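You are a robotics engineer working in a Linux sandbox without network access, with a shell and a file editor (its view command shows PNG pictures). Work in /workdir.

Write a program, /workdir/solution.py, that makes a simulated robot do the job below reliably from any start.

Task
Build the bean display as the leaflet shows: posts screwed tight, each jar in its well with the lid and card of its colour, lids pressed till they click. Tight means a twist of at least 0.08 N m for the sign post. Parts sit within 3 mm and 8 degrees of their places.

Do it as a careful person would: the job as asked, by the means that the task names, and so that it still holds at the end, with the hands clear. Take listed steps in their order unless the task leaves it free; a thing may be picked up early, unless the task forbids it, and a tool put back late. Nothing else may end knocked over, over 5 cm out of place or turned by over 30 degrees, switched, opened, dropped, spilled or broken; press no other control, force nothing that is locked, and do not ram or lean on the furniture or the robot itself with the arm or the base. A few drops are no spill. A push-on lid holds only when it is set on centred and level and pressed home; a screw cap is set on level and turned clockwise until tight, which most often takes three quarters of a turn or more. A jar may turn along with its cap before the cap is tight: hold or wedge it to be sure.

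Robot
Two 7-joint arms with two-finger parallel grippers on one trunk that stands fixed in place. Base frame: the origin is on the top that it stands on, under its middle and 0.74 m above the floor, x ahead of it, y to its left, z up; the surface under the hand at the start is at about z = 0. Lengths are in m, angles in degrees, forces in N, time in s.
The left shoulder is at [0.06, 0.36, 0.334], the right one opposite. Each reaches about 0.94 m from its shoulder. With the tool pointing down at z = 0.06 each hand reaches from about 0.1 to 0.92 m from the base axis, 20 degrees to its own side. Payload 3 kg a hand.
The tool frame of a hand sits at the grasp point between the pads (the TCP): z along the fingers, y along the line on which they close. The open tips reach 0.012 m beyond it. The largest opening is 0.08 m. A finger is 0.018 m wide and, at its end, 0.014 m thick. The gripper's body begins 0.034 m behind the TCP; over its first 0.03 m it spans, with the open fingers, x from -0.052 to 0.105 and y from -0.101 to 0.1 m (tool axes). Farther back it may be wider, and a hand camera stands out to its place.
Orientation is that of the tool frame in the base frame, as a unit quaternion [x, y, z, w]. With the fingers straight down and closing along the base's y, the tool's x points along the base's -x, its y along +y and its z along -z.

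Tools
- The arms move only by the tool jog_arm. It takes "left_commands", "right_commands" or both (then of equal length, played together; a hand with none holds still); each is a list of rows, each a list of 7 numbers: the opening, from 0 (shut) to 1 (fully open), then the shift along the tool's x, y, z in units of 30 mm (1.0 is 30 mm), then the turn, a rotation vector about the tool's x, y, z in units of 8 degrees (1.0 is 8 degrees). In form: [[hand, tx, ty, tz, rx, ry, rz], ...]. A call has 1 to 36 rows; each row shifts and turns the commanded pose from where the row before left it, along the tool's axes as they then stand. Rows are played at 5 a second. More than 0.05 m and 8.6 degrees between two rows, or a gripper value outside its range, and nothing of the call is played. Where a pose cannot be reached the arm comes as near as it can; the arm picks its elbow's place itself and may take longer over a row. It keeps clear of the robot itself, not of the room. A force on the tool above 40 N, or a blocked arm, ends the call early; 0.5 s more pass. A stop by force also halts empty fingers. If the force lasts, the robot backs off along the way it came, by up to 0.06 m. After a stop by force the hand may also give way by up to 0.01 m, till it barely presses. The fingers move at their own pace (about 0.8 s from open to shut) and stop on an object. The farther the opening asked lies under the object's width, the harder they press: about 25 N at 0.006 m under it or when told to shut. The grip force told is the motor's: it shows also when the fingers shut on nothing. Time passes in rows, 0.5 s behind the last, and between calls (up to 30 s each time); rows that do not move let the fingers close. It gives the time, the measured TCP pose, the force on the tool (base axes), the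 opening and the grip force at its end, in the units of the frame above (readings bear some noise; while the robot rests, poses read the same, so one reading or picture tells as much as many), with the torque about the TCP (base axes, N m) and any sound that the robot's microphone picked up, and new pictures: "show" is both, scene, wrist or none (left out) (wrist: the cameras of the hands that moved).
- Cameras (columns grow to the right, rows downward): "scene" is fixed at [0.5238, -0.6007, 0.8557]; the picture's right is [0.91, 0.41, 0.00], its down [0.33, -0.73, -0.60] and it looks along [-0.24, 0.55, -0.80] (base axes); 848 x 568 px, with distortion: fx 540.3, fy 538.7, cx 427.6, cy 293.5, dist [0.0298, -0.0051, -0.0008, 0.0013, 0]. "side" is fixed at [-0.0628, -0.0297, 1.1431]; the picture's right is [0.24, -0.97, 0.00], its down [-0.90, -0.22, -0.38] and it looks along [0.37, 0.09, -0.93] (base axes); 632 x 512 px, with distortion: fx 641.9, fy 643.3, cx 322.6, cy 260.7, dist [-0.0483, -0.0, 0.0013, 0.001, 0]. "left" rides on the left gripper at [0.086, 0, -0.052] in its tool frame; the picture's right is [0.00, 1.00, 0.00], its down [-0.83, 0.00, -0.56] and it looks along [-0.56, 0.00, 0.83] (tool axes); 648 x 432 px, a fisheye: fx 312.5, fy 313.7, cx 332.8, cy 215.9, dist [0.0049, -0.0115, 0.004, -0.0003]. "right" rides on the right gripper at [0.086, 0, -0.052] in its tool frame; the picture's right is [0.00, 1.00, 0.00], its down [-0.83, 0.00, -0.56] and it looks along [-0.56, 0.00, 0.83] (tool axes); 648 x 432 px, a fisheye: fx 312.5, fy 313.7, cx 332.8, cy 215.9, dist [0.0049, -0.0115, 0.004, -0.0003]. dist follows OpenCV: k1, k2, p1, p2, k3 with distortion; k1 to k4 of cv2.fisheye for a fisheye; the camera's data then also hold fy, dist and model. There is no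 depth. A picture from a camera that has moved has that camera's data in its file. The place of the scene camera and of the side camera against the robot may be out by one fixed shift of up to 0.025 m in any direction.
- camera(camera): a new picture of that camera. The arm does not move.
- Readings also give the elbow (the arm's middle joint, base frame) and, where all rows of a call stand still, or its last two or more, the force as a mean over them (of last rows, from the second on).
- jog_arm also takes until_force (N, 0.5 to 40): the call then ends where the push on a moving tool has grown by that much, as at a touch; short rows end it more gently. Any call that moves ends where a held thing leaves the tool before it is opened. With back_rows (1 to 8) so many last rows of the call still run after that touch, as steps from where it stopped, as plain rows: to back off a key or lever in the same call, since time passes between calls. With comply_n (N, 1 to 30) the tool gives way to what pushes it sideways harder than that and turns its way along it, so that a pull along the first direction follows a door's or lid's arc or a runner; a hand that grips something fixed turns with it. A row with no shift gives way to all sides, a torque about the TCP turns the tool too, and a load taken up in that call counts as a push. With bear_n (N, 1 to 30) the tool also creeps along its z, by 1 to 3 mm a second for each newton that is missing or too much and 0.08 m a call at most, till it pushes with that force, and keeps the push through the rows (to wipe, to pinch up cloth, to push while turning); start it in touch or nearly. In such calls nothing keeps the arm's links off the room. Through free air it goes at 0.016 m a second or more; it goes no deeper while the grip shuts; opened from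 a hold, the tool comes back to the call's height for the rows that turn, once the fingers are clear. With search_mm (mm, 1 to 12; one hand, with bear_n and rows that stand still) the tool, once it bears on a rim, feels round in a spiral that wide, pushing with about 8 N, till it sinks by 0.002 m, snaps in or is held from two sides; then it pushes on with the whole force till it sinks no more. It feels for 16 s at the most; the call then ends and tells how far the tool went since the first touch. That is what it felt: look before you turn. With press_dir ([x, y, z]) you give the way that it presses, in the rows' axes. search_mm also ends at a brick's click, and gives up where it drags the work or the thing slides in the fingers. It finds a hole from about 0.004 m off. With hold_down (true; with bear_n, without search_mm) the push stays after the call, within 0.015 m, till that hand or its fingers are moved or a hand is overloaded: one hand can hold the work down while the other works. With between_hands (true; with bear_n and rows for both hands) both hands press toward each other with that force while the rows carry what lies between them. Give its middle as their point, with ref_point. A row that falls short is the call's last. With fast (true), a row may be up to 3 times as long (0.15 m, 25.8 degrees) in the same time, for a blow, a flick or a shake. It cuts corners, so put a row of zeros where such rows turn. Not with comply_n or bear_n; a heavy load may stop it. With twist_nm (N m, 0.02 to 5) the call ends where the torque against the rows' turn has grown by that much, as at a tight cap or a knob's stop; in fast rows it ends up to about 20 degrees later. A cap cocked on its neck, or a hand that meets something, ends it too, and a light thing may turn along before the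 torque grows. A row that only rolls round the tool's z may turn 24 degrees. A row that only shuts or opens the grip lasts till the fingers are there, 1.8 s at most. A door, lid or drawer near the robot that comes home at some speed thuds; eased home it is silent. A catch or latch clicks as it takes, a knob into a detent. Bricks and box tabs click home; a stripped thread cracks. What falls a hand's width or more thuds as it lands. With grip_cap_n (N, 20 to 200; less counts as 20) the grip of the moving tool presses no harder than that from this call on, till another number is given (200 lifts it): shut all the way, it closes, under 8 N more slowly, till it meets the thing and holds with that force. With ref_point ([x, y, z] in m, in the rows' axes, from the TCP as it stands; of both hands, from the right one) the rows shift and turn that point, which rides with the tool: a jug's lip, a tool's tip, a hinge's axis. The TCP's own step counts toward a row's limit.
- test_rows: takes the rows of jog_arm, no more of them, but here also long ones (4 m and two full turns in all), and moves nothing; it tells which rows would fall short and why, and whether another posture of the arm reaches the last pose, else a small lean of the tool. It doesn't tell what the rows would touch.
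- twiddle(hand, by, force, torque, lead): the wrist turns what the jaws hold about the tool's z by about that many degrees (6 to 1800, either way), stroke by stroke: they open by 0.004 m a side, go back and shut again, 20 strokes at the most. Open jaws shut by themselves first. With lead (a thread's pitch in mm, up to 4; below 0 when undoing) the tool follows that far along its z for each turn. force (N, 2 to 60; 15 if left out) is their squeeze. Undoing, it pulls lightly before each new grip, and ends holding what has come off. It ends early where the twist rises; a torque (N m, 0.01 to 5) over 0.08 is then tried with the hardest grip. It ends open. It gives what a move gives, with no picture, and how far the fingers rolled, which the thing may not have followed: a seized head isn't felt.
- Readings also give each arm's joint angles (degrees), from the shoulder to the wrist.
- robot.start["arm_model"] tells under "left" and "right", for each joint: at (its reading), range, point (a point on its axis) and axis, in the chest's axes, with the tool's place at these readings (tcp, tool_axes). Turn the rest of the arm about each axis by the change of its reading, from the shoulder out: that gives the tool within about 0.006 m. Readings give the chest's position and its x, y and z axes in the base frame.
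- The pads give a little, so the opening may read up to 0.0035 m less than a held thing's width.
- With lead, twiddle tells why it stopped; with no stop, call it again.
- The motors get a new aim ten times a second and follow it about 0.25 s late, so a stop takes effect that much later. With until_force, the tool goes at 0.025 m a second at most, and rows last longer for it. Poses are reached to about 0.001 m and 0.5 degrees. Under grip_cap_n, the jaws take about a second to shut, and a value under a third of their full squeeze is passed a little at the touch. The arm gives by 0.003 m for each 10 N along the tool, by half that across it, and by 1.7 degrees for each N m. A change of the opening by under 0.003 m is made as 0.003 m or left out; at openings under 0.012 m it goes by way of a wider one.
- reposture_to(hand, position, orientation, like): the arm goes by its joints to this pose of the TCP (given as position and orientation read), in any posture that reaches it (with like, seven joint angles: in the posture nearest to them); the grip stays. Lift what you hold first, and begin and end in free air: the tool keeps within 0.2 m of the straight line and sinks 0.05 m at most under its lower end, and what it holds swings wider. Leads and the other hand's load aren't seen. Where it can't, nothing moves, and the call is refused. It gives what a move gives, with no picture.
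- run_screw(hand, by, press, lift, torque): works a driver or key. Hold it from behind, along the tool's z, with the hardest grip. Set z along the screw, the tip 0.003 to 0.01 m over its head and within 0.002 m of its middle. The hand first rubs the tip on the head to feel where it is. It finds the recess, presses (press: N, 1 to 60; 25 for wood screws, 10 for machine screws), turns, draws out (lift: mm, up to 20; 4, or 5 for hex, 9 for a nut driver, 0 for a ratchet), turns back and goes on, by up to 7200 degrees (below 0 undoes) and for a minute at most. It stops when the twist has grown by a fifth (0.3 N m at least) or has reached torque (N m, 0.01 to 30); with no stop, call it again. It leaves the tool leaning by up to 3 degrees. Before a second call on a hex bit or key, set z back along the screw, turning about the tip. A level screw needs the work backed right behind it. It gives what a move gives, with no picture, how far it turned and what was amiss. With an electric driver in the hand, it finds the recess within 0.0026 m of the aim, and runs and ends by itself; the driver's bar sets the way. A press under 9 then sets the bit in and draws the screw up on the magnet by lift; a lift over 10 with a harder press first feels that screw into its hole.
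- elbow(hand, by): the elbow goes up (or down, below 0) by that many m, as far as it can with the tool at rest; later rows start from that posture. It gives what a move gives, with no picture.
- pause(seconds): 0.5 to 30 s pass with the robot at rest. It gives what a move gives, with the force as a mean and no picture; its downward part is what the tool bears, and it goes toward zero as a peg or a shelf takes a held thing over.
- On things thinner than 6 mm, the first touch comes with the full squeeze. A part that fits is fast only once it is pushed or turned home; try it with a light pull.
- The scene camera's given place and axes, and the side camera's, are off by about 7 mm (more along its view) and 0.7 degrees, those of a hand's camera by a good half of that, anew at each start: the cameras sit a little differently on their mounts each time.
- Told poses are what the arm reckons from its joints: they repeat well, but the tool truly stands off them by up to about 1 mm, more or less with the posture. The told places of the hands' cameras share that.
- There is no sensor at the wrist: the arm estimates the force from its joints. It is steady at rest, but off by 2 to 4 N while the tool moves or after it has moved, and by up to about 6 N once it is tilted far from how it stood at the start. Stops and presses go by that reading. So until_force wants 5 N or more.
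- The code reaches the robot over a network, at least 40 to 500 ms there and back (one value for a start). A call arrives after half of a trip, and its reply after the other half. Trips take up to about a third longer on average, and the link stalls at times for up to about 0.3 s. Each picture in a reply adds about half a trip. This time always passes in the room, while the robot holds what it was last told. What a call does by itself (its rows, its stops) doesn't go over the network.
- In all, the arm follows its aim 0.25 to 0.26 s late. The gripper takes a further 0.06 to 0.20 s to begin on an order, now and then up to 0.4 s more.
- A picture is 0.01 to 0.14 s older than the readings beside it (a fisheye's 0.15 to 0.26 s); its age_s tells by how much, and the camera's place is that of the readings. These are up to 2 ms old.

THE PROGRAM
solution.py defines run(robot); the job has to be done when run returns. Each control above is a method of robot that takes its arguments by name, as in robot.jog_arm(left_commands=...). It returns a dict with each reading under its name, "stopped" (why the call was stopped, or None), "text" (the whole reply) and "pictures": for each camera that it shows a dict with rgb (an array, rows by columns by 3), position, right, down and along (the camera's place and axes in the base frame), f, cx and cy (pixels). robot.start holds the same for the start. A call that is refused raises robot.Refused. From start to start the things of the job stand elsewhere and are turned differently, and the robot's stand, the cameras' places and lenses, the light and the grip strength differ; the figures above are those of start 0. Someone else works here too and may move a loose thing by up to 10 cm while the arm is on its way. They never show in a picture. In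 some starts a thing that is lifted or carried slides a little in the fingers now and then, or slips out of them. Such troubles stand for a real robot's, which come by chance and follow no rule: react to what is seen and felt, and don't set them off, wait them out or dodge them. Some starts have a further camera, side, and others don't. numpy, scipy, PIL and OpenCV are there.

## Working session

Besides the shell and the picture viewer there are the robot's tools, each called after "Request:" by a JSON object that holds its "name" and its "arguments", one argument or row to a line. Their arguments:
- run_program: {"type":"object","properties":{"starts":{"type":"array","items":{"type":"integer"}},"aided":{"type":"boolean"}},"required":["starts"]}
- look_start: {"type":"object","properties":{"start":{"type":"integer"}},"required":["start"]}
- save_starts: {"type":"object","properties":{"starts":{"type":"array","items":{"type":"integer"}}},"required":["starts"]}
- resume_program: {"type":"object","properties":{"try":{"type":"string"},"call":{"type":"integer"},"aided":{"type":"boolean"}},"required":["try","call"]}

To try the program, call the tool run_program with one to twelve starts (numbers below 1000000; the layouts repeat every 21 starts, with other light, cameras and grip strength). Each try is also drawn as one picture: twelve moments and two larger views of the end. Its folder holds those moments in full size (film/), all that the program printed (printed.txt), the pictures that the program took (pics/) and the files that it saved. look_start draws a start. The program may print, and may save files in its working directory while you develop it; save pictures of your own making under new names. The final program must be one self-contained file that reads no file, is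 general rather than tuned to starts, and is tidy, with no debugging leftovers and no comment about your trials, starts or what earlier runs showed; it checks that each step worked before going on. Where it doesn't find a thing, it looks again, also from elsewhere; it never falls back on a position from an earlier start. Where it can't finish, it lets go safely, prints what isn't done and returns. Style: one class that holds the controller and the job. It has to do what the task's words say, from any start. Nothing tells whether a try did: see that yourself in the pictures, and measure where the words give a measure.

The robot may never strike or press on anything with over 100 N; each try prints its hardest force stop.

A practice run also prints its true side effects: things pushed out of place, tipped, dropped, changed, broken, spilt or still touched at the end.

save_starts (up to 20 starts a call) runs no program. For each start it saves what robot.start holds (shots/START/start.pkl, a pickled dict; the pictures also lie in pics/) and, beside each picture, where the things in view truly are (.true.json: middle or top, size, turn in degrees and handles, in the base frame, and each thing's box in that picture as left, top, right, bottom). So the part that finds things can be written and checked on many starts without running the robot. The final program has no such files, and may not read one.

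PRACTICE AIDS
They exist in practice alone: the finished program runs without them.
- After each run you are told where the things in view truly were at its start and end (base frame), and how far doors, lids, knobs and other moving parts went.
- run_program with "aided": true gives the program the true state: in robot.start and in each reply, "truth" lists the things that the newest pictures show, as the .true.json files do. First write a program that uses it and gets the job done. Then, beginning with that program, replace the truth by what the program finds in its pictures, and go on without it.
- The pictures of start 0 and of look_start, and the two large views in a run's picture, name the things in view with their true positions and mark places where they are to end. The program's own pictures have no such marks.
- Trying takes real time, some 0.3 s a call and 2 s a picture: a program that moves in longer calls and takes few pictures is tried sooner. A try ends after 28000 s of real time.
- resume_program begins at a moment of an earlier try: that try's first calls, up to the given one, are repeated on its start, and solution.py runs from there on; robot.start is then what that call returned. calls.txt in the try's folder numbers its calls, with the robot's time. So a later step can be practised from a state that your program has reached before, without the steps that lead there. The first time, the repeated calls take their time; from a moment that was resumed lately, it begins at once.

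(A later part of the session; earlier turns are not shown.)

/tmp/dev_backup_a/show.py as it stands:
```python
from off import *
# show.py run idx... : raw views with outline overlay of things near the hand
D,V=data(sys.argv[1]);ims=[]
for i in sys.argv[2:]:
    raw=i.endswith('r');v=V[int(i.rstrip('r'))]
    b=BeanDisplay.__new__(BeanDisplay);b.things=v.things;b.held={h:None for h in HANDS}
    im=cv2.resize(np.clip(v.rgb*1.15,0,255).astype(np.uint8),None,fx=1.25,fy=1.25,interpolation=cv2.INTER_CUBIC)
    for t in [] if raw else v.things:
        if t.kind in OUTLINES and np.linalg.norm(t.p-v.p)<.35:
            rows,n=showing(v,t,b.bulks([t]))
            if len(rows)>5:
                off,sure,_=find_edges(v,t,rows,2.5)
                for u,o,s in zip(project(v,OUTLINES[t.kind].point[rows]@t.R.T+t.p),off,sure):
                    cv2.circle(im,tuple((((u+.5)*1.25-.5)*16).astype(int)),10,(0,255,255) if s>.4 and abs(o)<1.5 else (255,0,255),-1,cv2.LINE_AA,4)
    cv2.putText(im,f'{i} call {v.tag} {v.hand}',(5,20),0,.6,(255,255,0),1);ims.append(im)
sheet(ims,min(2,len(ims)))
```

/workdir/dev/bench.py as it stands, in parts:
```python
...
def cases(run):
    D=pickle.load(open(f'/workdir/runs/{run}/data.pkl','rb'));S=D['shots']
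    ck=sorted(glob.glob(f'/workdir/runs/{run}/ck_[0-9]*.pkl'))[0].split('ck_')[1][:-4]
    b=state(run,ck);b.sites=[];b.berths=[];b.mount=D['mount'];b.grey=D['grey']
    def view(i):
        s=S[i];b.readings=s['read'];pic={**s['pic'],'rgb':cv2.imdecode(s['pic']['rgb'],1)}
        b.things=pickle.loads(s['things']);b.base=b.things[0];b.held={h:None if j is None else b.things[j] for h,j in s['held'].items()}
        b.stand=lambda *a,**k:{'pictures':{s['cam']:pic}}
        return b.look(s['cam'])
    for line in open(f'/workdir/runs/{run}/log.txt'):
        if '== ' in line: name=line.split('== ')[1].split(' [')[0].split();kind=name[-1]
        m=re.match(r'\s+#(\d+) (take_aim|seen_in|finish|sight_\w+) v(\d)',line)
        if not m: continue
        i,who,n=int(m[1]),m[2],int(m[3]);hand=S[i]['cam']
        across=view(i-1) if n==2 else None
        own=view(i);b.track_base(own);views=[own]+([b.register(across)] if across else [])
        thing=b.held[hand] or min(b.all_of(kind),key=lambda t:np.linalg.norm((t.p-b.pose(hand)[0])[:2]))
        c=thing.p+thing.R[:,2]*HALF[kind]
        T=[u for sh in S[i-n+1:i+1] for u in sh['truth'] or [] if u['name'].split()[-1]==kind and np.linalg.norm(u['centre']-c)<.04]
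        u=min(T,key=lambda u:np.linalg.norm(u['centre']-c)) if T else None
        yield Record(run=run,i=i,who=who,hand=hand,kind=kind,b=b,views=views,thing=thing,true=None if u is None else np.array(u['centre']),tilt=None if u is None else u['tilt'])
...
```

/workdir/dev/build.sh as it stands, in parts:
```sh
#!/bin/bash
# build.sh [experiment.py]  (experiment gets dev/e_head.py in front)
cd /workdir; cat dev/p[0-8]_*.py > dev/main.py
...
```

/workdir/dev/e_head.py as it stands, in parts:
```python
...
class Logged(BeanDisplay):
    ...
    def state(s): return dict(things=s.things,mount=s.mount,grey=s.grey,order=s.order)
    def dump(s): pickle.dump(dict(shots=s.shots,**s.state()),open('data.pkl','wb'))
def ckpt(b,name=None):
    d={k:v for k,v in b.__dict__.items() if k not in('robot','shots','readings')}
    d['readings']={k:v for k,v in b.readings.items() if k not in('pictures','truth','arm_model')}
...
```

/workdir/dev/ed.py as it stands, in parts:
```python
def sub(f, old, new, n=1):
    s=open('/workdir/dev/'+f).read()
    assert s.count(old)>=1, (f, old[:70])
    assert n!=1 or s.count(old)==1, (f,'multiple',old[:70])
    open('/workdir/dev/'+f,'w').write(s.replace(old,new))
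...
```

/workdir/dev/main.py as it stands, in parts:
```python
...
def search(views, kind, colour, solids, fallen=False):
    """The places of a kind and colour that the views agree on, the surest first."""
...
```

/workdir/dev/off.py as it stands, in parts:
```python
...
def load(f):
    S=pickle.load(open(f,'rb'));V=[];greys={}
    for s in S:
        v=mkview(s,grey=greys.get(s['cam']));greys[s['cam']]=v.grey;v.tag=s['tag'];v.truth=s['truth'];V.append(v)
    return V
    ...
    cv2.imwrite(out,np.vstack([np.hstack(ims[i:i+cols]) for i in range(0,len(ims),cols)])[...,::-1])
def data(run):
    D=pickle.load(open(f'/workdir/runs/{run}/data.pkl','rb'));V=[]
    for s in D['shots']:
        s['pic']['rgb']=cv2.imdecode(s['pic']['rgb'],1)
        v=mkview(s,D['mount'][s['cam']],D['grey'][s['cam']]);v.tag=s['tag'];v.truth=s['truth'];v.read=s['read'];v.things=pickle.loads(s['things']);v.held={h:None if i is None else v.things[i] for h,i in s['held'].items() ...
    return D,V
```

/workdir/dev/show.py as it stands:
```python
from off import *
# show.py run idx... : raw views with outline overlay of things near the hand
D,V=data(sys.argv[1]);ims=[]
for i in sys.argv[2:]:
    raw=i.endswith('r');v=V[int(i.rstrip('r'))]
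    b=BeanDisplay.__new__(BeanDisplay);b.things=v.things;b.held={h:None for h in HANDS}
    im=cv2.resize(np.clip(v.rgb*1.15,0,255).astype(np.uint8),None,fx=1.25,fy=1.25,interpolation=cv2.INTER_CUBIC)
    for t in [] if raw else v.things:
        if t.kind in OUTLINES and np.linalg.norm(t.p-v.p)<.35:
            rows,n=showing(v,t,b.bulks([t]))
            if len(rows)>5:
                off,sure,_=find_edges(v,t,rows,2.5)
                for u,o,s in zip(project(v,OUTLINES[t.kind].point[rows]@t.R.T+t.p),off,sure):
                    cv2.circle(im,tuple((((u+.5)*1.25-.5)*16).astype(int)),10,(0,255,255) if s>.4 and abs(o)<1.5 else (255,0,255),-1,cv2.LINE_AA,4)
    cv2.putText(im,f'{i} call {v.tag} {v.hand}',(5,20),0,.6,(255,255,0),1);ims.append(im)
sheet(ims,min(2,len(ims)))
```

```bash
cd /workdir/dev && python - <<'E'
from ed import *
sub('e_head.py',"""    def dump(s): pickle.dump(dict(shots=s.shots,**s.state()),open('data.pkl','wb'))""","""    def dump(s):
        pickle.dump(dict(shots=s.shots[:60],**s.state()),open('data.pkl','wb'))
        for i in range(60,len(s.shots),60): pickle.dump(s.shots[i:i+60],open(f'more_{i:04d}.pkl','wb'))""")
sub('off.py',"""def data(run):
    D=pickle.load(open(f'/workdir/runs/{run}/data.pkl','rb'));V=[]""","""def raw(run):
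    D=pickle.load(open(f'/workdir/runs/{run}/data.pkl','rb'))
    for f in sorted(glob.glob(f'/workdir/runs/{run}/more_*.pkl')): D['shots']+=pickle.load(open(f,'rb'))
    return D
def data(run):
    D=raw(run);V=[]""")
sub('bench.py',"D=pickle.load(open(f'/workdir/runs/{run}/data.pkl','rb'));S=D['shots']","D=raw(run);S=D['shots']")
sub('show.py',"raw=i.endswith('r')","bare=i.endswith('r')");sub('show.py',"if raw else","if bare else")
E
cd ..; for s in 44 45 46 47 48 49 51 53; do echo "--- $s"; grep -E "TRAVEL FAILED \w+ \(\)|REFUSED|STOW|NOT SEEN|RELOC|FOUND|FINISH|FAILED$|press_home|limit|left the|blocked|lower False|bear 8|DRAG" runs/029_start$s/log.txt | cut -c1-130; grep -E "TRUE" runs/029_start$s/log.txt | python3 -c "
import sys,re
for l in sys.stdin:
    d=[float(x) for x in re.search(r' d\[([^]]*)\]',l)[1].split()];e=[float(x) for x in re.search(r'TRUE\[([^]]*)\]',l)[1].split()];m=float(re.search(r' m([0-9.]+)',l)[1]);r=float(re.search(r' r([0-9.]+)',l)[1])
    if max(map(abs,d))>3 or max(map(abs,e))>2 or m<.55 or r>2.5 or ' v1 ' in l: print(l.rstrip())"; done
```

```text
--- 44
   [65] DRAG base [17.8 24.7  0. ] [-0.6 -2.3 -1.3]
   [128] twiddle left the twist at the wrist rose to the torque asked for [ 317.5 -316.4  165.3] [-0.6  0.  -1.5]
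   [129] twiddle left the twist at the wrist rose to the torque asked for [ 317.9 -316.3  165.3] [-1.3 -1.3 -1.6]
   [300] bear 8 {'search_mm': 3} sank -8.2 went [-0.5 -0.3 -7.2] F [-0.3 -2.2  0.9]
   press_home True top 60.0
   [554] bear 8 {'search_mm': 3} sank -57.1 went [  0.3   0.9 -57.1] F [ 1.3 -1.9 -1.1]
      #121 seen_in v2 m0.74 c0.89 d[-0.  -0.3  1.9] r0.4 lean0.5 TRUE[ 0.2 -0.7 -2.8] t1
      #126 take_aim v2 m0.78 c0.91 d[-1.3 -0.8  0.7] r0.1 lean0.3 TRUE[ 0.6 -2.1 -0.8] t0
--- 45
   [70] DRAG base [ 18.6 -24.2   0. ] [-2.9  5.7  2.5]
   [135] twiddle left the twist at the wrist rose to the torque asked for [ 251.6 -306.9  162.7] [-0.6  0.9  0.3]
   [136] twiddle left the twist at the wrist rose to the torque asked for [ 251.4 -307.   162.5] [-0.2  0.8  0.3]
   [335] bear 8 {'search_mm': 3} sank -7.0 went [-0.8  0.1 -6.1] F [ 1.3  1.6 -0.6]
   [371] bear 8 {'search_mm': 3} sank -7.3 went [-0.3  0.4 -6.2] F [-0.5  0.6  0.6]
   [403] bear 8 {'search_mm': 3} sank -6.3 went [-3.9  2.7 -6.2] F [ 0.8 -1.2  0.2]
   [600] bear 8 {'search_mm': 3} sank -57.9 went [  0.3   4.2 -57.9] F [-0.8  0.4 -0.4]
      #122 seen_in v2 m0.55 c0.29 d[ 0.1  0.2 -0. ] r0.1 lean0.2 TRUE[-1.3  2.2 -0.3] t0
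      #127 take_aim v2 m0.80 c0.92 d[0.8 3.4 0.4] r0.1 lean0.2 TRUE[-0.8 -3.1  0.3] t1
      #129 seen_in v2 m0.62 c1.04 d[-0.2 -0.7 -0.4] r1.4 lean0.1 TRUE[-1.1 -2.4  0.4] t0
--- 46
   [66] DRAG base [18.4 24.1  0. ] [-2.1 -2.5 -2. ]
   [91] twiddle left the twist at the wrist rose to the torque asked for [304.2  15.1 161.1] [ 0.7 -1.2 -1.6]
   [92] twiddle left the twist at the wrist rose to the torque asked for [304.4  15.  160.9] [ 0.7 -0.4 -1.8]
   [125] twiddle left the twist at the wrist rose to the torque asked for [ 316.6 -314.   163.9] [ 0.3  0.9 -0.7]
   [126] twiddle left the twist at the wrist rose to the torque asked for [ 316.4 -314.3  163.8] [ 0.9 -0.4 -0.7]
   [213] REFUSED reposture_to it found no way there; nothing moved right [   5.09  -11.39   64.63  161.35   35.14   39.5  -161.82]
   [270] REFUSED reposture_to it found no way there; nothing moved right [ -10.65   20.08  -77.79  163.84 -119.7   -22.74 -175.94]
   [271] REFUSED reposture_to it found no way there; nothing moved right [ -10.65   20.08  -77.79  163.84 -119.7   -22.74 -175.94]
   [272] REFUSED reposture_to it found no way there; nothing moved right [ -10.65   20.08  -77.79  163.84 -119.7   -22.74 -175.94]
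   [272] REFUSED reposture_to it found no way there; nothing moved right [ -10.65   20.08  -77.79  163.84 -119.7   -22.74 -175.94]
   [273] REFUSED reposture_to it found no way there; nothing moved right [ -10.65   20.08  -77.79  163.84 -119.7   -22.74 -175.94]
   [274] REFUSED reposture_to it found no way there; nothing moved right [ -10.65   20.08  -77.79  163.84 -119.7   -22.74 -175.94]
   [274] REFUSED reposture_to it found no way there; nothing moved right [ -10.65   20.08  -77.79  163.84 -119.7   -22.74 -175.94]
   [275] REFUSED reposture_to it found no way there; nothing moved right [ -10.65   20.08  -77.79  163.84 -119.7   -22.74 -175.94]
   [276] REFUSED reposture_to it found no way there; nothing moved right [ -10.65   20.08  -77.79  163.84 -119.7   -22.74 -175.94]
   TRAVEL FAILED right () [ -11.   20.  -78.  164. -120.  -23. -176.] from [ -15.   17.  -72.  162. -127.  -20. -167.] mate [ 20. 
   RELOCATE red lid
   FOUND [-0.2  0.4  0. ] lean 0.0 1.0
   CARRY_OUT FAILED
   [306] bear 8 {'search_mm': 3} sank -8.0 went [ 0.  -0.1 -6.4] F [-0.2 -0.3  2.1]
   [339] bear 8 {'search_mm': 3} sank -6.8 went [-2.1 -1.8 -6.3] F [3.6 2.9 0.9]
   [342] jog_arm right stopped in row 3 (right hand): the force on the tool passed its limit at 40 N (the readings are from after 
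   press_home True top 60.0
      #104 finish v2 m0.94 c2.00 d[ 1.  -0.2  0.7] r2.7 lean2.7 TRUE[ 0.7 -0.3 -0.7] t3
      #111 finish v2 m0.96 c1.82 d[ 1.2 -0.1  0.3] r3.3 lean3.3 TRUE[-0.2 -0.1 -0.3] t4
      #116 seen_in v2 m0.79 c0.91 d[ 0.3 -0.1  2. ] r0.5 lean0.5 TRUE[ 0.4 -1.  -2.9] t0
--- 47
   [98] DRAG base [ 6.4 29.6  0. ] [-1.1 -4.9  0.2]
   [123] twiddle left the twist at the wrist rose to the torque asked for [299.3  18.8 162.6] [ 0.1 -1.4 -0.5]
   [155] twiddle left the twist at the wrist rose to the torque asked for [ 303.8 -311.   163. ] [-0.1  0.1  0.8]
   [156] twiddle left the twist at the wrist rose to the torque asked for [ 303.8 -311.1  162.8] [-0.4 -0.7  0.7]
   press_home True top 60.0
      #116 seen_in v2 m0.93 c0.79 d[0.4 0.8 0.3] r2.7 lean2.6 TRUE[-0.3 -1.2 -0.7] t0
      #129 take_aim v2 m0.73 c1.25 d[0.6 4.  1.5] r7.5 lean7.7 TRUE[-0.5 -0.6 -0.4] t8
--- 48
   [64] DRAG base [18.4 23.9  0. ] [-1.6 -3.2 -1.7]
   [89] twiddle left the twist at the wrist rose to the torque asked for [302.9  13.1 162.1] [-0.1 -1.2  1.3]
   [122] twiddle left the twist at the wrist rose to the torque asked for [ 318.4 -315.5  164. ] [-0.6 -1.3  0.6]
   [305] bear 8 {'search_mm': 3} sank -7.4 went [-0.5  0.7 -7.4] F [ 1.4 -2.4  0. ]
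--- 49
   [68] DRAG base [ 6.3 29.9  0. ] [-0.9 -4.   0.6]
   [94] twiddle left the twist at the wrist rose to the torque asked for [299.6  19.4 163.1] [-2.2 -0.5  1.9]
   [95] twiddle left the twist at the wrist rose to the torque asked for [299.6  19.5 163. ] [0.9 1.3 1.8]
   [126] twiddle left the twist at the wrist rose to the torque asked for [ 302.4 -310.2  163.7] [ 2.5  0.7 -0.5]
   [127] twiddle left the twist at the wrist rose to the torque asked for [ 302.4 -310.1  163.5] [ 0.8 -0.2  1.3]
   [263] bear 8 {'search_mm': 3} sank -7.5 went [ 1.7 -0.9 -6.6] F [1.  0.8 0.5]
   RELOCATE blue lid
   FOUND [ 37.4 -70.9   0. ] lean 0.0 0.06
   CARRY_OUT FAILED
   [313] bear 8 {'search_mm': 3} sank -6.8 went [-0.1  0.2 -5.4] F [ 0.4 -0.2  0.7]
   [316] jog_arm right stopped in row 3 (right hand): the force on the tool passed its limit at 48 N (the readings are from after 
      #125 take_aim v2 m0.78 c1.18 d[-0.1 -3.5  0.5] r8.1 lean8.0 TRUE[ 0.4 -0.4  0. ] t8
--- 51
   [67] DRAG base [30.5 -5.9  0. ] [-4.6  0.5  0.9]
   [81] jog_arm left stopped in row 9 (left hand): the held thing left the tool [404.2 130.6 201.7] [ 1.1 -1.1  0.6]
   STOW
   RELOCATE post
   FOUND [ -0.8  -0.1 -47.6] lean 0.0 0.89
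   CARRY_OUT FAILED
   [109] twiddle left the twist at the wrist rose to the torque asked for [281.1  88.1 162.6] [ 1.6 -0.1  0.5]
   [110] twiddle left the twist at the wrist rose to the torque asked for [280.8  88.  162.5] [ 1.9 -0.7  0.1]
   [143] twiddle left the twist at the wrist rose to the torque asked for [ 252.9 -240.2  162.4] [ 1.6 -0.8  0.6]
   [144] twiddle left the twist at the wrist rose to the torque asked for [ 252.7 -240.1  162.1] [ 0.9 -0.1  0.8]
   [399] jog_arm right stopped in row 7 (right hand): the force on the tool passed its limit at 41 N (the readings are from after 
   [433] bear 8 {'search_mm': 3} sank -13.5 went [ -1.9   2.7 -13.5] F [2.4 0.1 0.5]
   [500] jog_arm left stopped in row 7 (left hand): the held thing left the tool [174.2 -87.9  80. ] [1.  0.7 1.2]
   [501] lower False off [ 0.  -0.2 10.1] F [1.4 0.6 0.2] w 0.0
   STOW
   RELOCATE blue card
   FOUND [  1.6   0.4 -79.1] lean 0.0 0.68
   CARRY_OUT FAILED
      #33 take_aim v2 m0.88 c1.54 d[ 0.8 -0.5  0.8] r0.3 lean0.4 TRUE[-1.   0.4 -2.1] t0
      #106 seen_in v2 m0.80 c0.86 d[-0.3  1.3  1.8] r0.2 lean0.2 TRUE[-1.1 -1.3 -2.4] t0
      #116 take_aim v2 m0.64 c1.71 d[  0.4   2.7 -17.6] r8.9 lean9.0 TRUE[-0.2  2.7  1. ] t20
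      #118 take_aim v2 m0.96 c1.60 d[0.  3.6 2.3] r11.2 lean11.3 TRUE[-0.9 -0.6 -1.6] t11
      #127 take_aim v2 m0.48 c1.25 d[ 0.9 -0.2 -0.1] r0.4 lean0.6 TRUE[-1.1  0.7  0.4] t0
--- 53
   RELOCATE finial
   FOUND [ 16.3 -80.8   0. ] lean 0.0 0.0
   CARRY_OUT FAILED
   [168] twiddle left the twist at the wrist rose to the torque asked for [298.1 -35.5 162.9] [-0.6  0.6 -0.9]
   [169] twiddle left the twist at the wrist rose to the torque asked for [298.2 -35.4 162.8] [ 0.9  1.  -0.3]
   [361] jog_arm left stopped in row 3 (left hand): the force on the tool passed its limit at 48 N (the readings are from after th
   press_home True top 60.1
      #103 take_aim v2 m0.92 c1.34 d[-0.2 -0.5 -1.3] r1.3 lean1.1 TRUE[ 0.8 -2.3 -0.9] t4
      #105 seen_in v2 m0.95 c0.66 d[-0.3  0.6 -1.4] r0.5 lean0.5 TRUE[ 0.1 -2.6  0.4] t3
      #131 take_aim v2 m0.78 c1.24 d[ 0.  -0.4 -3.7] r0.1 lean0.2 TRUE[ 0.4 -0.7 -0.8] t0
```

```bash
cd /workdir; for s in 0 13; do echo "--- $s"; tail -n +23 runs/029_start$s/log.txt | grep -v -E "confirms|track_base|^\s+\{|\^\^|File" | cut -c1-150; done
```

```text
--- 0
-- ckpt 54 == post [381.3 325.7  18. ] -> [299.3 195.   28. ] right pitch 0 grip [  0.   0. 136.] cost 1.0 t=95 cpu=23
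   TEST DROP post hop [341.5 271.4 229.6]
   TRAVEL FAILED right () [ 67.  16.  -0. 113.   0.  51.   7.] from [64. 31.  3. 90. -2. 59.  7.] mate [ -0. -35.   0.  95.   0.  85.   0.]
   STOW
   RELOCATE post
   FOUND [ 18.3 -48.6 -84.8] lean 90.0 0.0
   CARRY_OUT FAILED
-- ckpt 75 == post [389.8 266.   18. ] -> [299.3 195.   28. ] right pitch 0 grip [  0.   0. 136.] cost 0.7 t=152 cpu=28
   TEST DROP post rise [389.8 265.2 218.8]
   STOW
   RELOCATE post
   FOUND [  0.2  -0.4 -65. ] lean 0.0 0.9
   CARRY_OUT FAILED
-- ckpt 90 == post [390.2 264.9  18. ] -> [299.3 195.   28. ] right pitch 0 grip [  0.   0. 136.] cost 0.8 t=182 cpu=30
      #27 take_aim v2 m0.86 c1.54 d[ 0.3 -0.1 -0. ] r0.1 lean0.1
   [106] jog_arm right stopped in row 10 (right hand): FORCE [299.  194.8 166.5] [-2.1 -1.9  4.4]
   [106] lower True off [0.4 0.  3.2] F [-2.1 -1.9  4.4] w 0.0076
      #29 seen_in v2 m0.69 c1.51 d[ 0.  -0.3  0.2] r0.0 lean0.0
   [111] twiddle right the twist at the wrist rose to the torque asked for [299.8 195.2 164.2] [-2.9 -0.5  0.8]
   [112] twiddle right the twist at the wrist rose to the torque asked for [299.9 195.5 164.1] [-2.  -0.3  0.8]
      #31 finish v2 m0.88 c2.00 d[-0.4  0.2  1. ] r0.2 lean0.2
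Traceback (most recent call last):
RuntimeError: no way was found to seat each post
--- 13
-- ckpt 52 == post [418.5 209.2  18. ] -> [298.6 145.2  28.4] right pitch 0 grip [  0.   0. 136.] cost 0.9 t=100 cpu=23
   TEST DROP post rise [418.6 209.1 219.2]
   STOW
   RELOCATE post
   FOUND [ -1.2   0.5 -65.4] lean 0.0 0.94
   CARRY_OUT FAILED
-- ckpt 69 == post [417.5 209.3  18. ] -> [298.6 145.2  28.4] right pitch 0 grip [  0.   0. 136.] cost 0.7 t=154 cpu=25
   TEST DROP post hop [298.6 144.9 229.2]
   TRAVEL FAILED right () [ 65.   9.  -0. 123.  -0.  48. -85.] from [ 65.   9.   0. 123.  -0.  48. -85.] mate [ -0. -35.   0.  95.  -0.  85.   0.]
   STOW
   RELOCATE post
   FOUND [ -0.1   0.9 -65.2] lean 0.0 0.62
   CARRY_OUT FAILED
-- ckpt 85 == post [298.4 145.2  28.4] -> [298.6 145.2  28.4] right pitch 0 grip [  0.   0. 136.] cost 1.6 t=186 cpu=27
      #27 take_aim v2 m0.84 c1.54 d[1.2 1.6 3.1] r0.5 lean0.5
   [100] jog_arm right stopped in row 10 (right hand): FORCE [298.2 143.2 164.2] [-0.9 -1.5  3.8]
   [100] lower True off [ 0.5 -0.6  3.2] F [-0.9 -1.5  3.8] w 0.0077
      #29 seen_in v2 m0.79 c1.53 d[0.2 0.4 0.1] r0.3 lean0.5
   [107] twiddle right the twist at the wrist rose to the torque asked for [298.1 143.6 161.2] [-0.9  0.7  1.4]
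   [108] twiddle right the twist at the wrist rose to the torque asked for [298.1 143.6 161. ] [-0.9  0.7  1.1]
      #31 finish v2 m0.93 c2.00 d[-0.1 -0.   0.7] r0.0 lean0.0
-- ckpt 114 == post [409.9 268.7  18. ] -> [ 298.  -185.9   28.4] left pitch 0 grip [  0.   0. 136.] cost 1.0 t=331 cpu=30
      #34 take_aim v2 m0.71 c1.53 d[-0.5  0.6  1.3] r0.4 lean0.2 TRUE[-0.6 -0.1 -1.6] t0
   [136] jog_arm left stopped in row 10 (left hand): FORCE [ 299.7 -185.7  166.6] [-0.8  0.   1.2]
   [136] lower True off [ 1.  -0.4  4.6] F [-0.8  0.   1.2] w 0.0079
      #36 seen_in v2 m0.76 c1.51 d[-0.3  0.1 -0.4] r0.4 lean0.3 TRUE[-0.3 -1.4 -1.6] t0
   [141] twiddle left the twist at the wrist rose to the torque asked for [ 298.  -182.   164.6] [-0.1  0.5  0.1]
   [142] twiddle left the twist at the wrist rose to the torque asked for [ 298.  -182.   164.3] [-0.3 -0.2 -0.3]
      #38 finish v2 m0.81 c2.00 d[ 1.  -0.6  1. ] r0.2 lean0.2 TRUE[ 0.4 -0.  -1.4] t0
-- ckpt 149 == sign [386.7 -34.1   0. ] -> [296.6 -17.4 123.4] left pitch 0 grip [ 0.  0. 38.] cost 0.7 t=476 cpu=35
      #41 take_aim v2 m0.62 c1.19 d[ 0.6 -0.4  1.2] r0.1 lean0.2 TRUE[-0.4  1.5 -1. ] t0
   [167] jog_arm left stopped in row 33 (left hand): FORCE [296.4 -17.8 160.6] [-0.1 -2.  -0.5]
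   [167] lower True off [ 0.4 -0.8  1.6] F [-0.1 -2.  -0.5] w 0.018
      #43 seen_in v2 m0.74 c1.03 d[-0.3  0.6  0.5] r0.3 lean0.2 TRUE[-0.6  1.5 -1.3] t0
      #45 finish v2 m0.85 c1.56 d[-0.3  0.4  1. ] r1.0 lean1.0 TRUE[ 1.   0.9 -0.9] t0
-- ckpt 173 == finial [205.6 257.1   0. ] -> [296.4 147.7 168.4] right pitch 0 grip [ 0.   0.  15.5] cost 2.5 t=531 cpu=39
   TEST DROP finial rise [205.2 256.4  83.7]
   STOW
   RELOCATE finial
   FOUND [-28.3 -16.3 -57.9] lean 90.0 0.0
   CARRY_OUT FAILED
-- ckpt 194 == finial [484.7  21.7   0. ] -> [ 296.3 -182.3  168.4] left pitch 0 grip [ 0.   0.  15.5] cost 1.8 t=574 cpu=45
   TEST DROP finial hop [ 295.9 -183.   251.8]
   TRAVEL FAILED left () [ 66.  12.   0. 115.   0.  53. -24.] from [ 67.  12.  -1. 115.   0.  53. -24.] mate [  1. -35.  -0.  95.  -0.  85.   0.]
   STOW
   RELOCATE finial
   FOUND [  1.1  -0.6 -67.8] lean 0.0 0.87
   CARRY_OUT FAILED
-- ckpt 234 == finial [ 297.  -183.3  168.4] -> [ 296.3 -182.3  168.4] left pitch 0 grip [ 0.   0.  15.5] cost 4.4 t=659 cpu=51
      #58 take_aim v2 m0.92 c0.96 d[-0.8 -0.2  0.4] r0.0 lean0.0 TRUE[ 1.1 -2.4 -0.6] t0
   [253] lower True off [-0.2 -0.2  0.4] F [-1.2  1.8  6.6] w 0.0193
      #60 seen_in v2 m0.83 c1.10 d[-0.4 -0.   0.5] r0.2 lean0.3 TRUE[ 1.4 -1.6 -1.2] t0
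      #62 finish v2 m0.91 c2.00 d[-0.   0.  -0.5] r0.5 lean0.5 TRUE[ 1.1 -1.9  0.2] t0
Traceback (most recent call last):
RuntimeError: no way was found to seat each finial
```

```bash
cd /workdir; for s in 46 49 51 53; do echo "--- $s"; grep -v -E "confirms|track_base|^\s+\{|REFUSED" runs/029_start$s/log.txt | grep -B8 -A4 "passed its limit" | sed -E 's/\(the readings are from after the stop\)//; s/stopped in row/row/' | cut -c1-160; done; grep -B9 "#111 finish" runs/029_start46/log.txt | cut -c1-160; grep -h "bear 30" runs/029*/log.txt | awk '{print $6}' | tr '\n' ' '
```

```text
--- 46
   [311] bear 30 {} sank -3.2 went [ 0.5 -0.1 -3. ] F [-0.5  2.2  0.3]
      #71 finish v2 m0.88 c1.89 d[-0.3  1.2 -0.2] r0.7 lean0.6 TRUE[-0.  -0.3  0.7] t0
-- ckpt 315 == blue lid [ 462.6 -498.6    0. ] -> [ 270.9 -192.8   66. ] right pitch 15 grip [-0.  -0.  16.4] cost 4.0 t=868 cpu=79
      #74 take_aim v2 m0.90 c1.50 d[-0.3  0.1 -0.3] r0.7 lean0.7 TRUE[ 0.4 -0.1  0.8] t0
   [336] jog_arm right row 7 (right hand): FORCE [ 272.6 -193.1   90.8] [-0.2  0.5  1.6]
   [339] bear 8 {'search_mm': 3} sank -6.8 went [-2.1 -1.8 -6.3] F [3.6 2.9 0.9]
   [339] lower True off [-1.3 -1.3  1.3] F [3.6 2.9 0.9] w 0.0514
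      #76 seen_in v2 m0.80 c1.21 d[ 0.5  0.  -0.1] r0.5 lean0.4 TRUE[-0.5 -0.2  0.3] t0
   [342] jog_arm right row 3 (right hand): the force on the tool passed its limit at 40 N  [ 271.9 -194.4   82.7] [0.6 0.7 0. ]
   [342] heard snap
   [344] bear 30 {} sank -1.8 went [ 1.6  0.6 -1.8] F [ 0.7  1.5 -0.3]
      #78 finish v2 m0.90 c1.89 d[-0.1 -1.2 -0.3] r0.5 lean0.5 TRUE[ 0.4 -0.1  0.8] t0
-- ckpt 348 == green lid [ 458.1 -159.1    0. ] -> [ 268.4 -108.8   66. ] left pitch 0 grip [ 0.   0.  14.5] cost 2.5 t=946 cpu=83
--- 49
   CARRY_OUT FAILED
-- ckpt 291 == blue lid [ 302.3 -489.8    0. ] -> [ 261.3 -188.5   66. ] right pitch 15 grip [-0.  -0.  16.4] cost 4.9 t=773 cpu=83
      #75 take_aim v2 m0.85 c1.41 d[-0.4  0.3  0.1] r0.4 lean0.2 TRUE[ 0.2  0.5 -0.4] t0
   [310] jog_arm right row 5 (right hand): FORCE [ 263.2 -188.9   91.4] [-0.8  0.6  0.5]
   [311] jog_arm right row 12 (right hand): it sank and bears again, or is held from two sides [ 262.9 -188.7   84.6] [ 0.  -0.5  2.6]
   [313] bear 8 {'search_mm': 3} sank -6.8 went [-0.1  0.2 -5.4] F [ 0.4 -0.2  0.7]
   [313] lower True off [0.2 0.1 3.1] F [ 0.4 -0.2  0.7] w 0.051
      #77 seen_in v2 m0.85 c1.27 d[ 0.2  0.3 -0.7] r0.8 lean0.5 TRUE[-0.  -0.4  0.1] t2
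   [316] jog_arm right row 3 (right hand): the force on the tool passed its limit at 48 N  [ 264.4 -187.7   83.2] [-0.7 -0.4  0.9]
   [316] heard snap
   [318] bear 30 {} sank -2.8 went [1.2 1.  0.2] F [ 0.5 -0.4  0.6]
      #79 finish v2 m0.90 c1.91 d[ 0.8 -0.2 -0.1] r0.9 lean0.9 TRUE[-0.  -0.3  0.6] t0
-- ckpt 322 == yellow lid [ 463.8 -315.9    0. ] -> [ 261.9 -271.5   66. ] left pitch 0 grip [ 0.   0.  14.5] cost 3.0 t=831 cpu=87
--- 51
   [372] heard snap
   [374] bear 30 {} sank -1.7 went [ 0.   0.1 -1.6] F [-1.  -0.5  1.1]
      #87 finish v2 m0.78 c1.91 d[0.8 0.3 0.2] r0.6 lean0.6 TRUE[-0.1 -0.6  0.3] t0
-- ckpt 378 == green lid [ 411.6 -186.5    0. ] -> [230.7 -30.1  66. ] right pitch 0 grip [ 0.   0.  14.5] cost 2.0 t=972 cpu=82
      #90 take_aim v2 m0.72 c1.36 d[-0.1 -0.2  0.8] r0.9 lean0.9 TRUE[ 0.1 -0.  -0.2] t0
   [396] jog_arm right row 11 (right hand): FORCE [230.8 -29.5  82.1] [-2.  -1.2 -3.1]
   [396] lower True off [0.3 0.6 2.4] F [-2.  -1.2 -3.1] w 0.0514
      #92 seen_in v2 m0.82 c1.32 d[-0.   0.4 -0.1] r0.3 lean0.6 TRUE[ 0.5 -0.4 -0.7] t0
   [399] jog_arm right row 7 (right hand): the force on the tool passed its limit at 41 N  [231.8 -28.3  74.5] [-2.  -0.6 -0.5]
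   [399] heard snap
   [401] bear 30 {} sank -7.5 went [ 0.9  1.2 -7.5] F [-2.  -0.6 -2.2]
      #94 finish v2 m0.91 c1.93 d[0.1 0.9 0.3] r1.0 lean1.0 TRUE[ 0.2 -0.7  0.2] t0
-- ckpt 405 == red card [ 272.9 -391.3    5. ] -> [187.2  57.9  14. ] left pitch 0 grip [ 0. 22. 49.] cost 7.0 t=1024 cpu=90
--- 53
   [329] heard snap
   [331] bear 30 {} sank -1.6 went [ 0.2  0.3 -1.5] F [-2.8  1.5  2.8]
      #79 finish v2 m0.87 c1.95 d[ 0.2 -1.  -0. ] r0.8 lean0.8 TRUE[ 0.4 -1.3  0.5] t0
-- ckpt 335 == blue lid [ 140.7 -132.5    0. ] -> [257.4  89.2  66.1] left pitch 0 grip [ 0.   0.  14.5] cost 2.9 t=954 cpu=109
      #82 take_aim v2 m0.86 c1.32 d[ 0.5 -0.7  0.2] r1.0 lean0.9 TRUE[-0.8  1.1 -0.4] t0
   [358] jog_arm left row 10 (left hand): FORCE [258.5  87.8  81.4] [0.  1.2 2.8]
   [358] lower True off [ 0.  -0.6  1.8] F [0.  1.2 2.8] w 0.0509
      #84 seen_in v2 m0.87 c1.27 d[-0.4 -0.1  0.1] r0.1 lean0.3 TRUE[-0.4  0.7 -0.5] t1
   [361] jog_arm left row 3 (left hand): the force on the tool passed its limit at 48 N  [259.5  86.5  79. ] [-2.6  2.8  5.4]
   [361] heard snap
   [363] bear 30 {} sank -2.4 went [ 0.8 -1.1 -1.1] F [-1.2  1.1 -0.6]
      #86 finish v2 m0.98 c1.96 d[ 0.7 -0.4  0. ] r1.6 lean1.6 TRUE[0.  0.4 0.4] t0
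-- ckpt 367 == green lid [404.2  76.8   0. ] -> [258.6 171.   66.1] right pitch 0 grip [ 0.   0.  14.5] cost 3.1 t=1018 cpu=113
      #102 seen_in v2 m0.96 c0.79 d[ 0.  -0.  -1.6] r0.3 lean0.5 TRUE[ 1.3 -1.5  1.5] t0
      #104 finish v2 m0.94 c2.00 d[ 1.  -0.2  0.7] r2.7 lean2.7 TRUE[ 0.7 -0.3 -0.7] t3
      #104 <genexpr> yellow card m0.91 c1.76 d[1.4 0.3 0. ] r[ 0.    0.   -0.61]
      #104 <genexpr> yellow card m0.56 c2.00 d[1.4 0.1 0. ] r[ 0.    0.   -0.24]
-- ckpt 463 == red card [ 279.1 -521.8    5. ] -> [214.6 -25.7  14. ] right pitch -15 grip [ -0. -22.  44.] cost 6.5 t=1193 cpu=102
      #105 confirms red card m1.00 c1.00 d[-0.2  0.7  0. ] r[0.   0.   0.14]
      #107 take_aim v2 m0.93 c1.21 d[ 0.1 -0.3  1.2] r0.4 lean0.4 TRUE[ 0.2 -0.8 -0.9] t0
   [488] lower True off [-0.2 -0.3  6.7] F [-0.7  1.2  2.4] w 0.0032
      #109 seen_in v2 m0.76 c0.52 d[-0.1  0.5 -1.8] r0.1 lean0.2 TRUE[-0.5 -0.5  1. ] t0
      #111 finish v2 m0.96 c1.82 d[ 1.2 -0.1  0.3] r3.3 lean3.3 TRUE[-0.2 -0.1 -0.3] t4
-11.9 -9.6 -4.2 -2.5 -5.5 -2.3 -2.2 -4.3 -3.2 -1.8 -1.8 -2.2 -2.7 -2.2 -1.2 -1.8 -9.0 -12.2 -4.3 -7.3 -2.5 -2.8 -1.6 -1.8 -2.1 -8.5 -1.7 -7.5 -1.6 -2.4 -1.6 -1.6 
```

```bash
cd /workdir && ls && ls dev && wc -l dev/p*.py
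```

```text
__pycache__
dev
dev_027
pics
runs
shots
solution.py
start0
base_x.py
bcand.py
bench.py
beval.py
beval2.py
bmatch.py
bshow.py
bsurvey.py
build.sh
calib1.py
calib2.py
cam.py
cover.py
e1.py
e2.py
e3.py
e_all.py
e_head.py
e_lib.py
e_mix.py
e_survey.py
ed.py
fake.py
log.sh
main.py
mont.py
montage.py
off.py
out
p1_geom.py
p2_vision.py
p3_motion.py
p4_look.py
p5_plan.py
p6_handle.py
p7_job.py
p9_run.py
plantest.py
res.sh
show.py
slides.py
t.py
t2.py
truth.py
watchtest.py
why.py
  391 dev/p1_geom.py
  364 dev/p2_vision.py
  273 dev/p3_motion.py
  181 dev/p4_look.py
   79 dev/p5_plan.py
  307 dev/p6_handle.py
  227 dev/p7_job.py
    4 dev/p9_run.py
   21 dev/plantest.py
 1847 total
```

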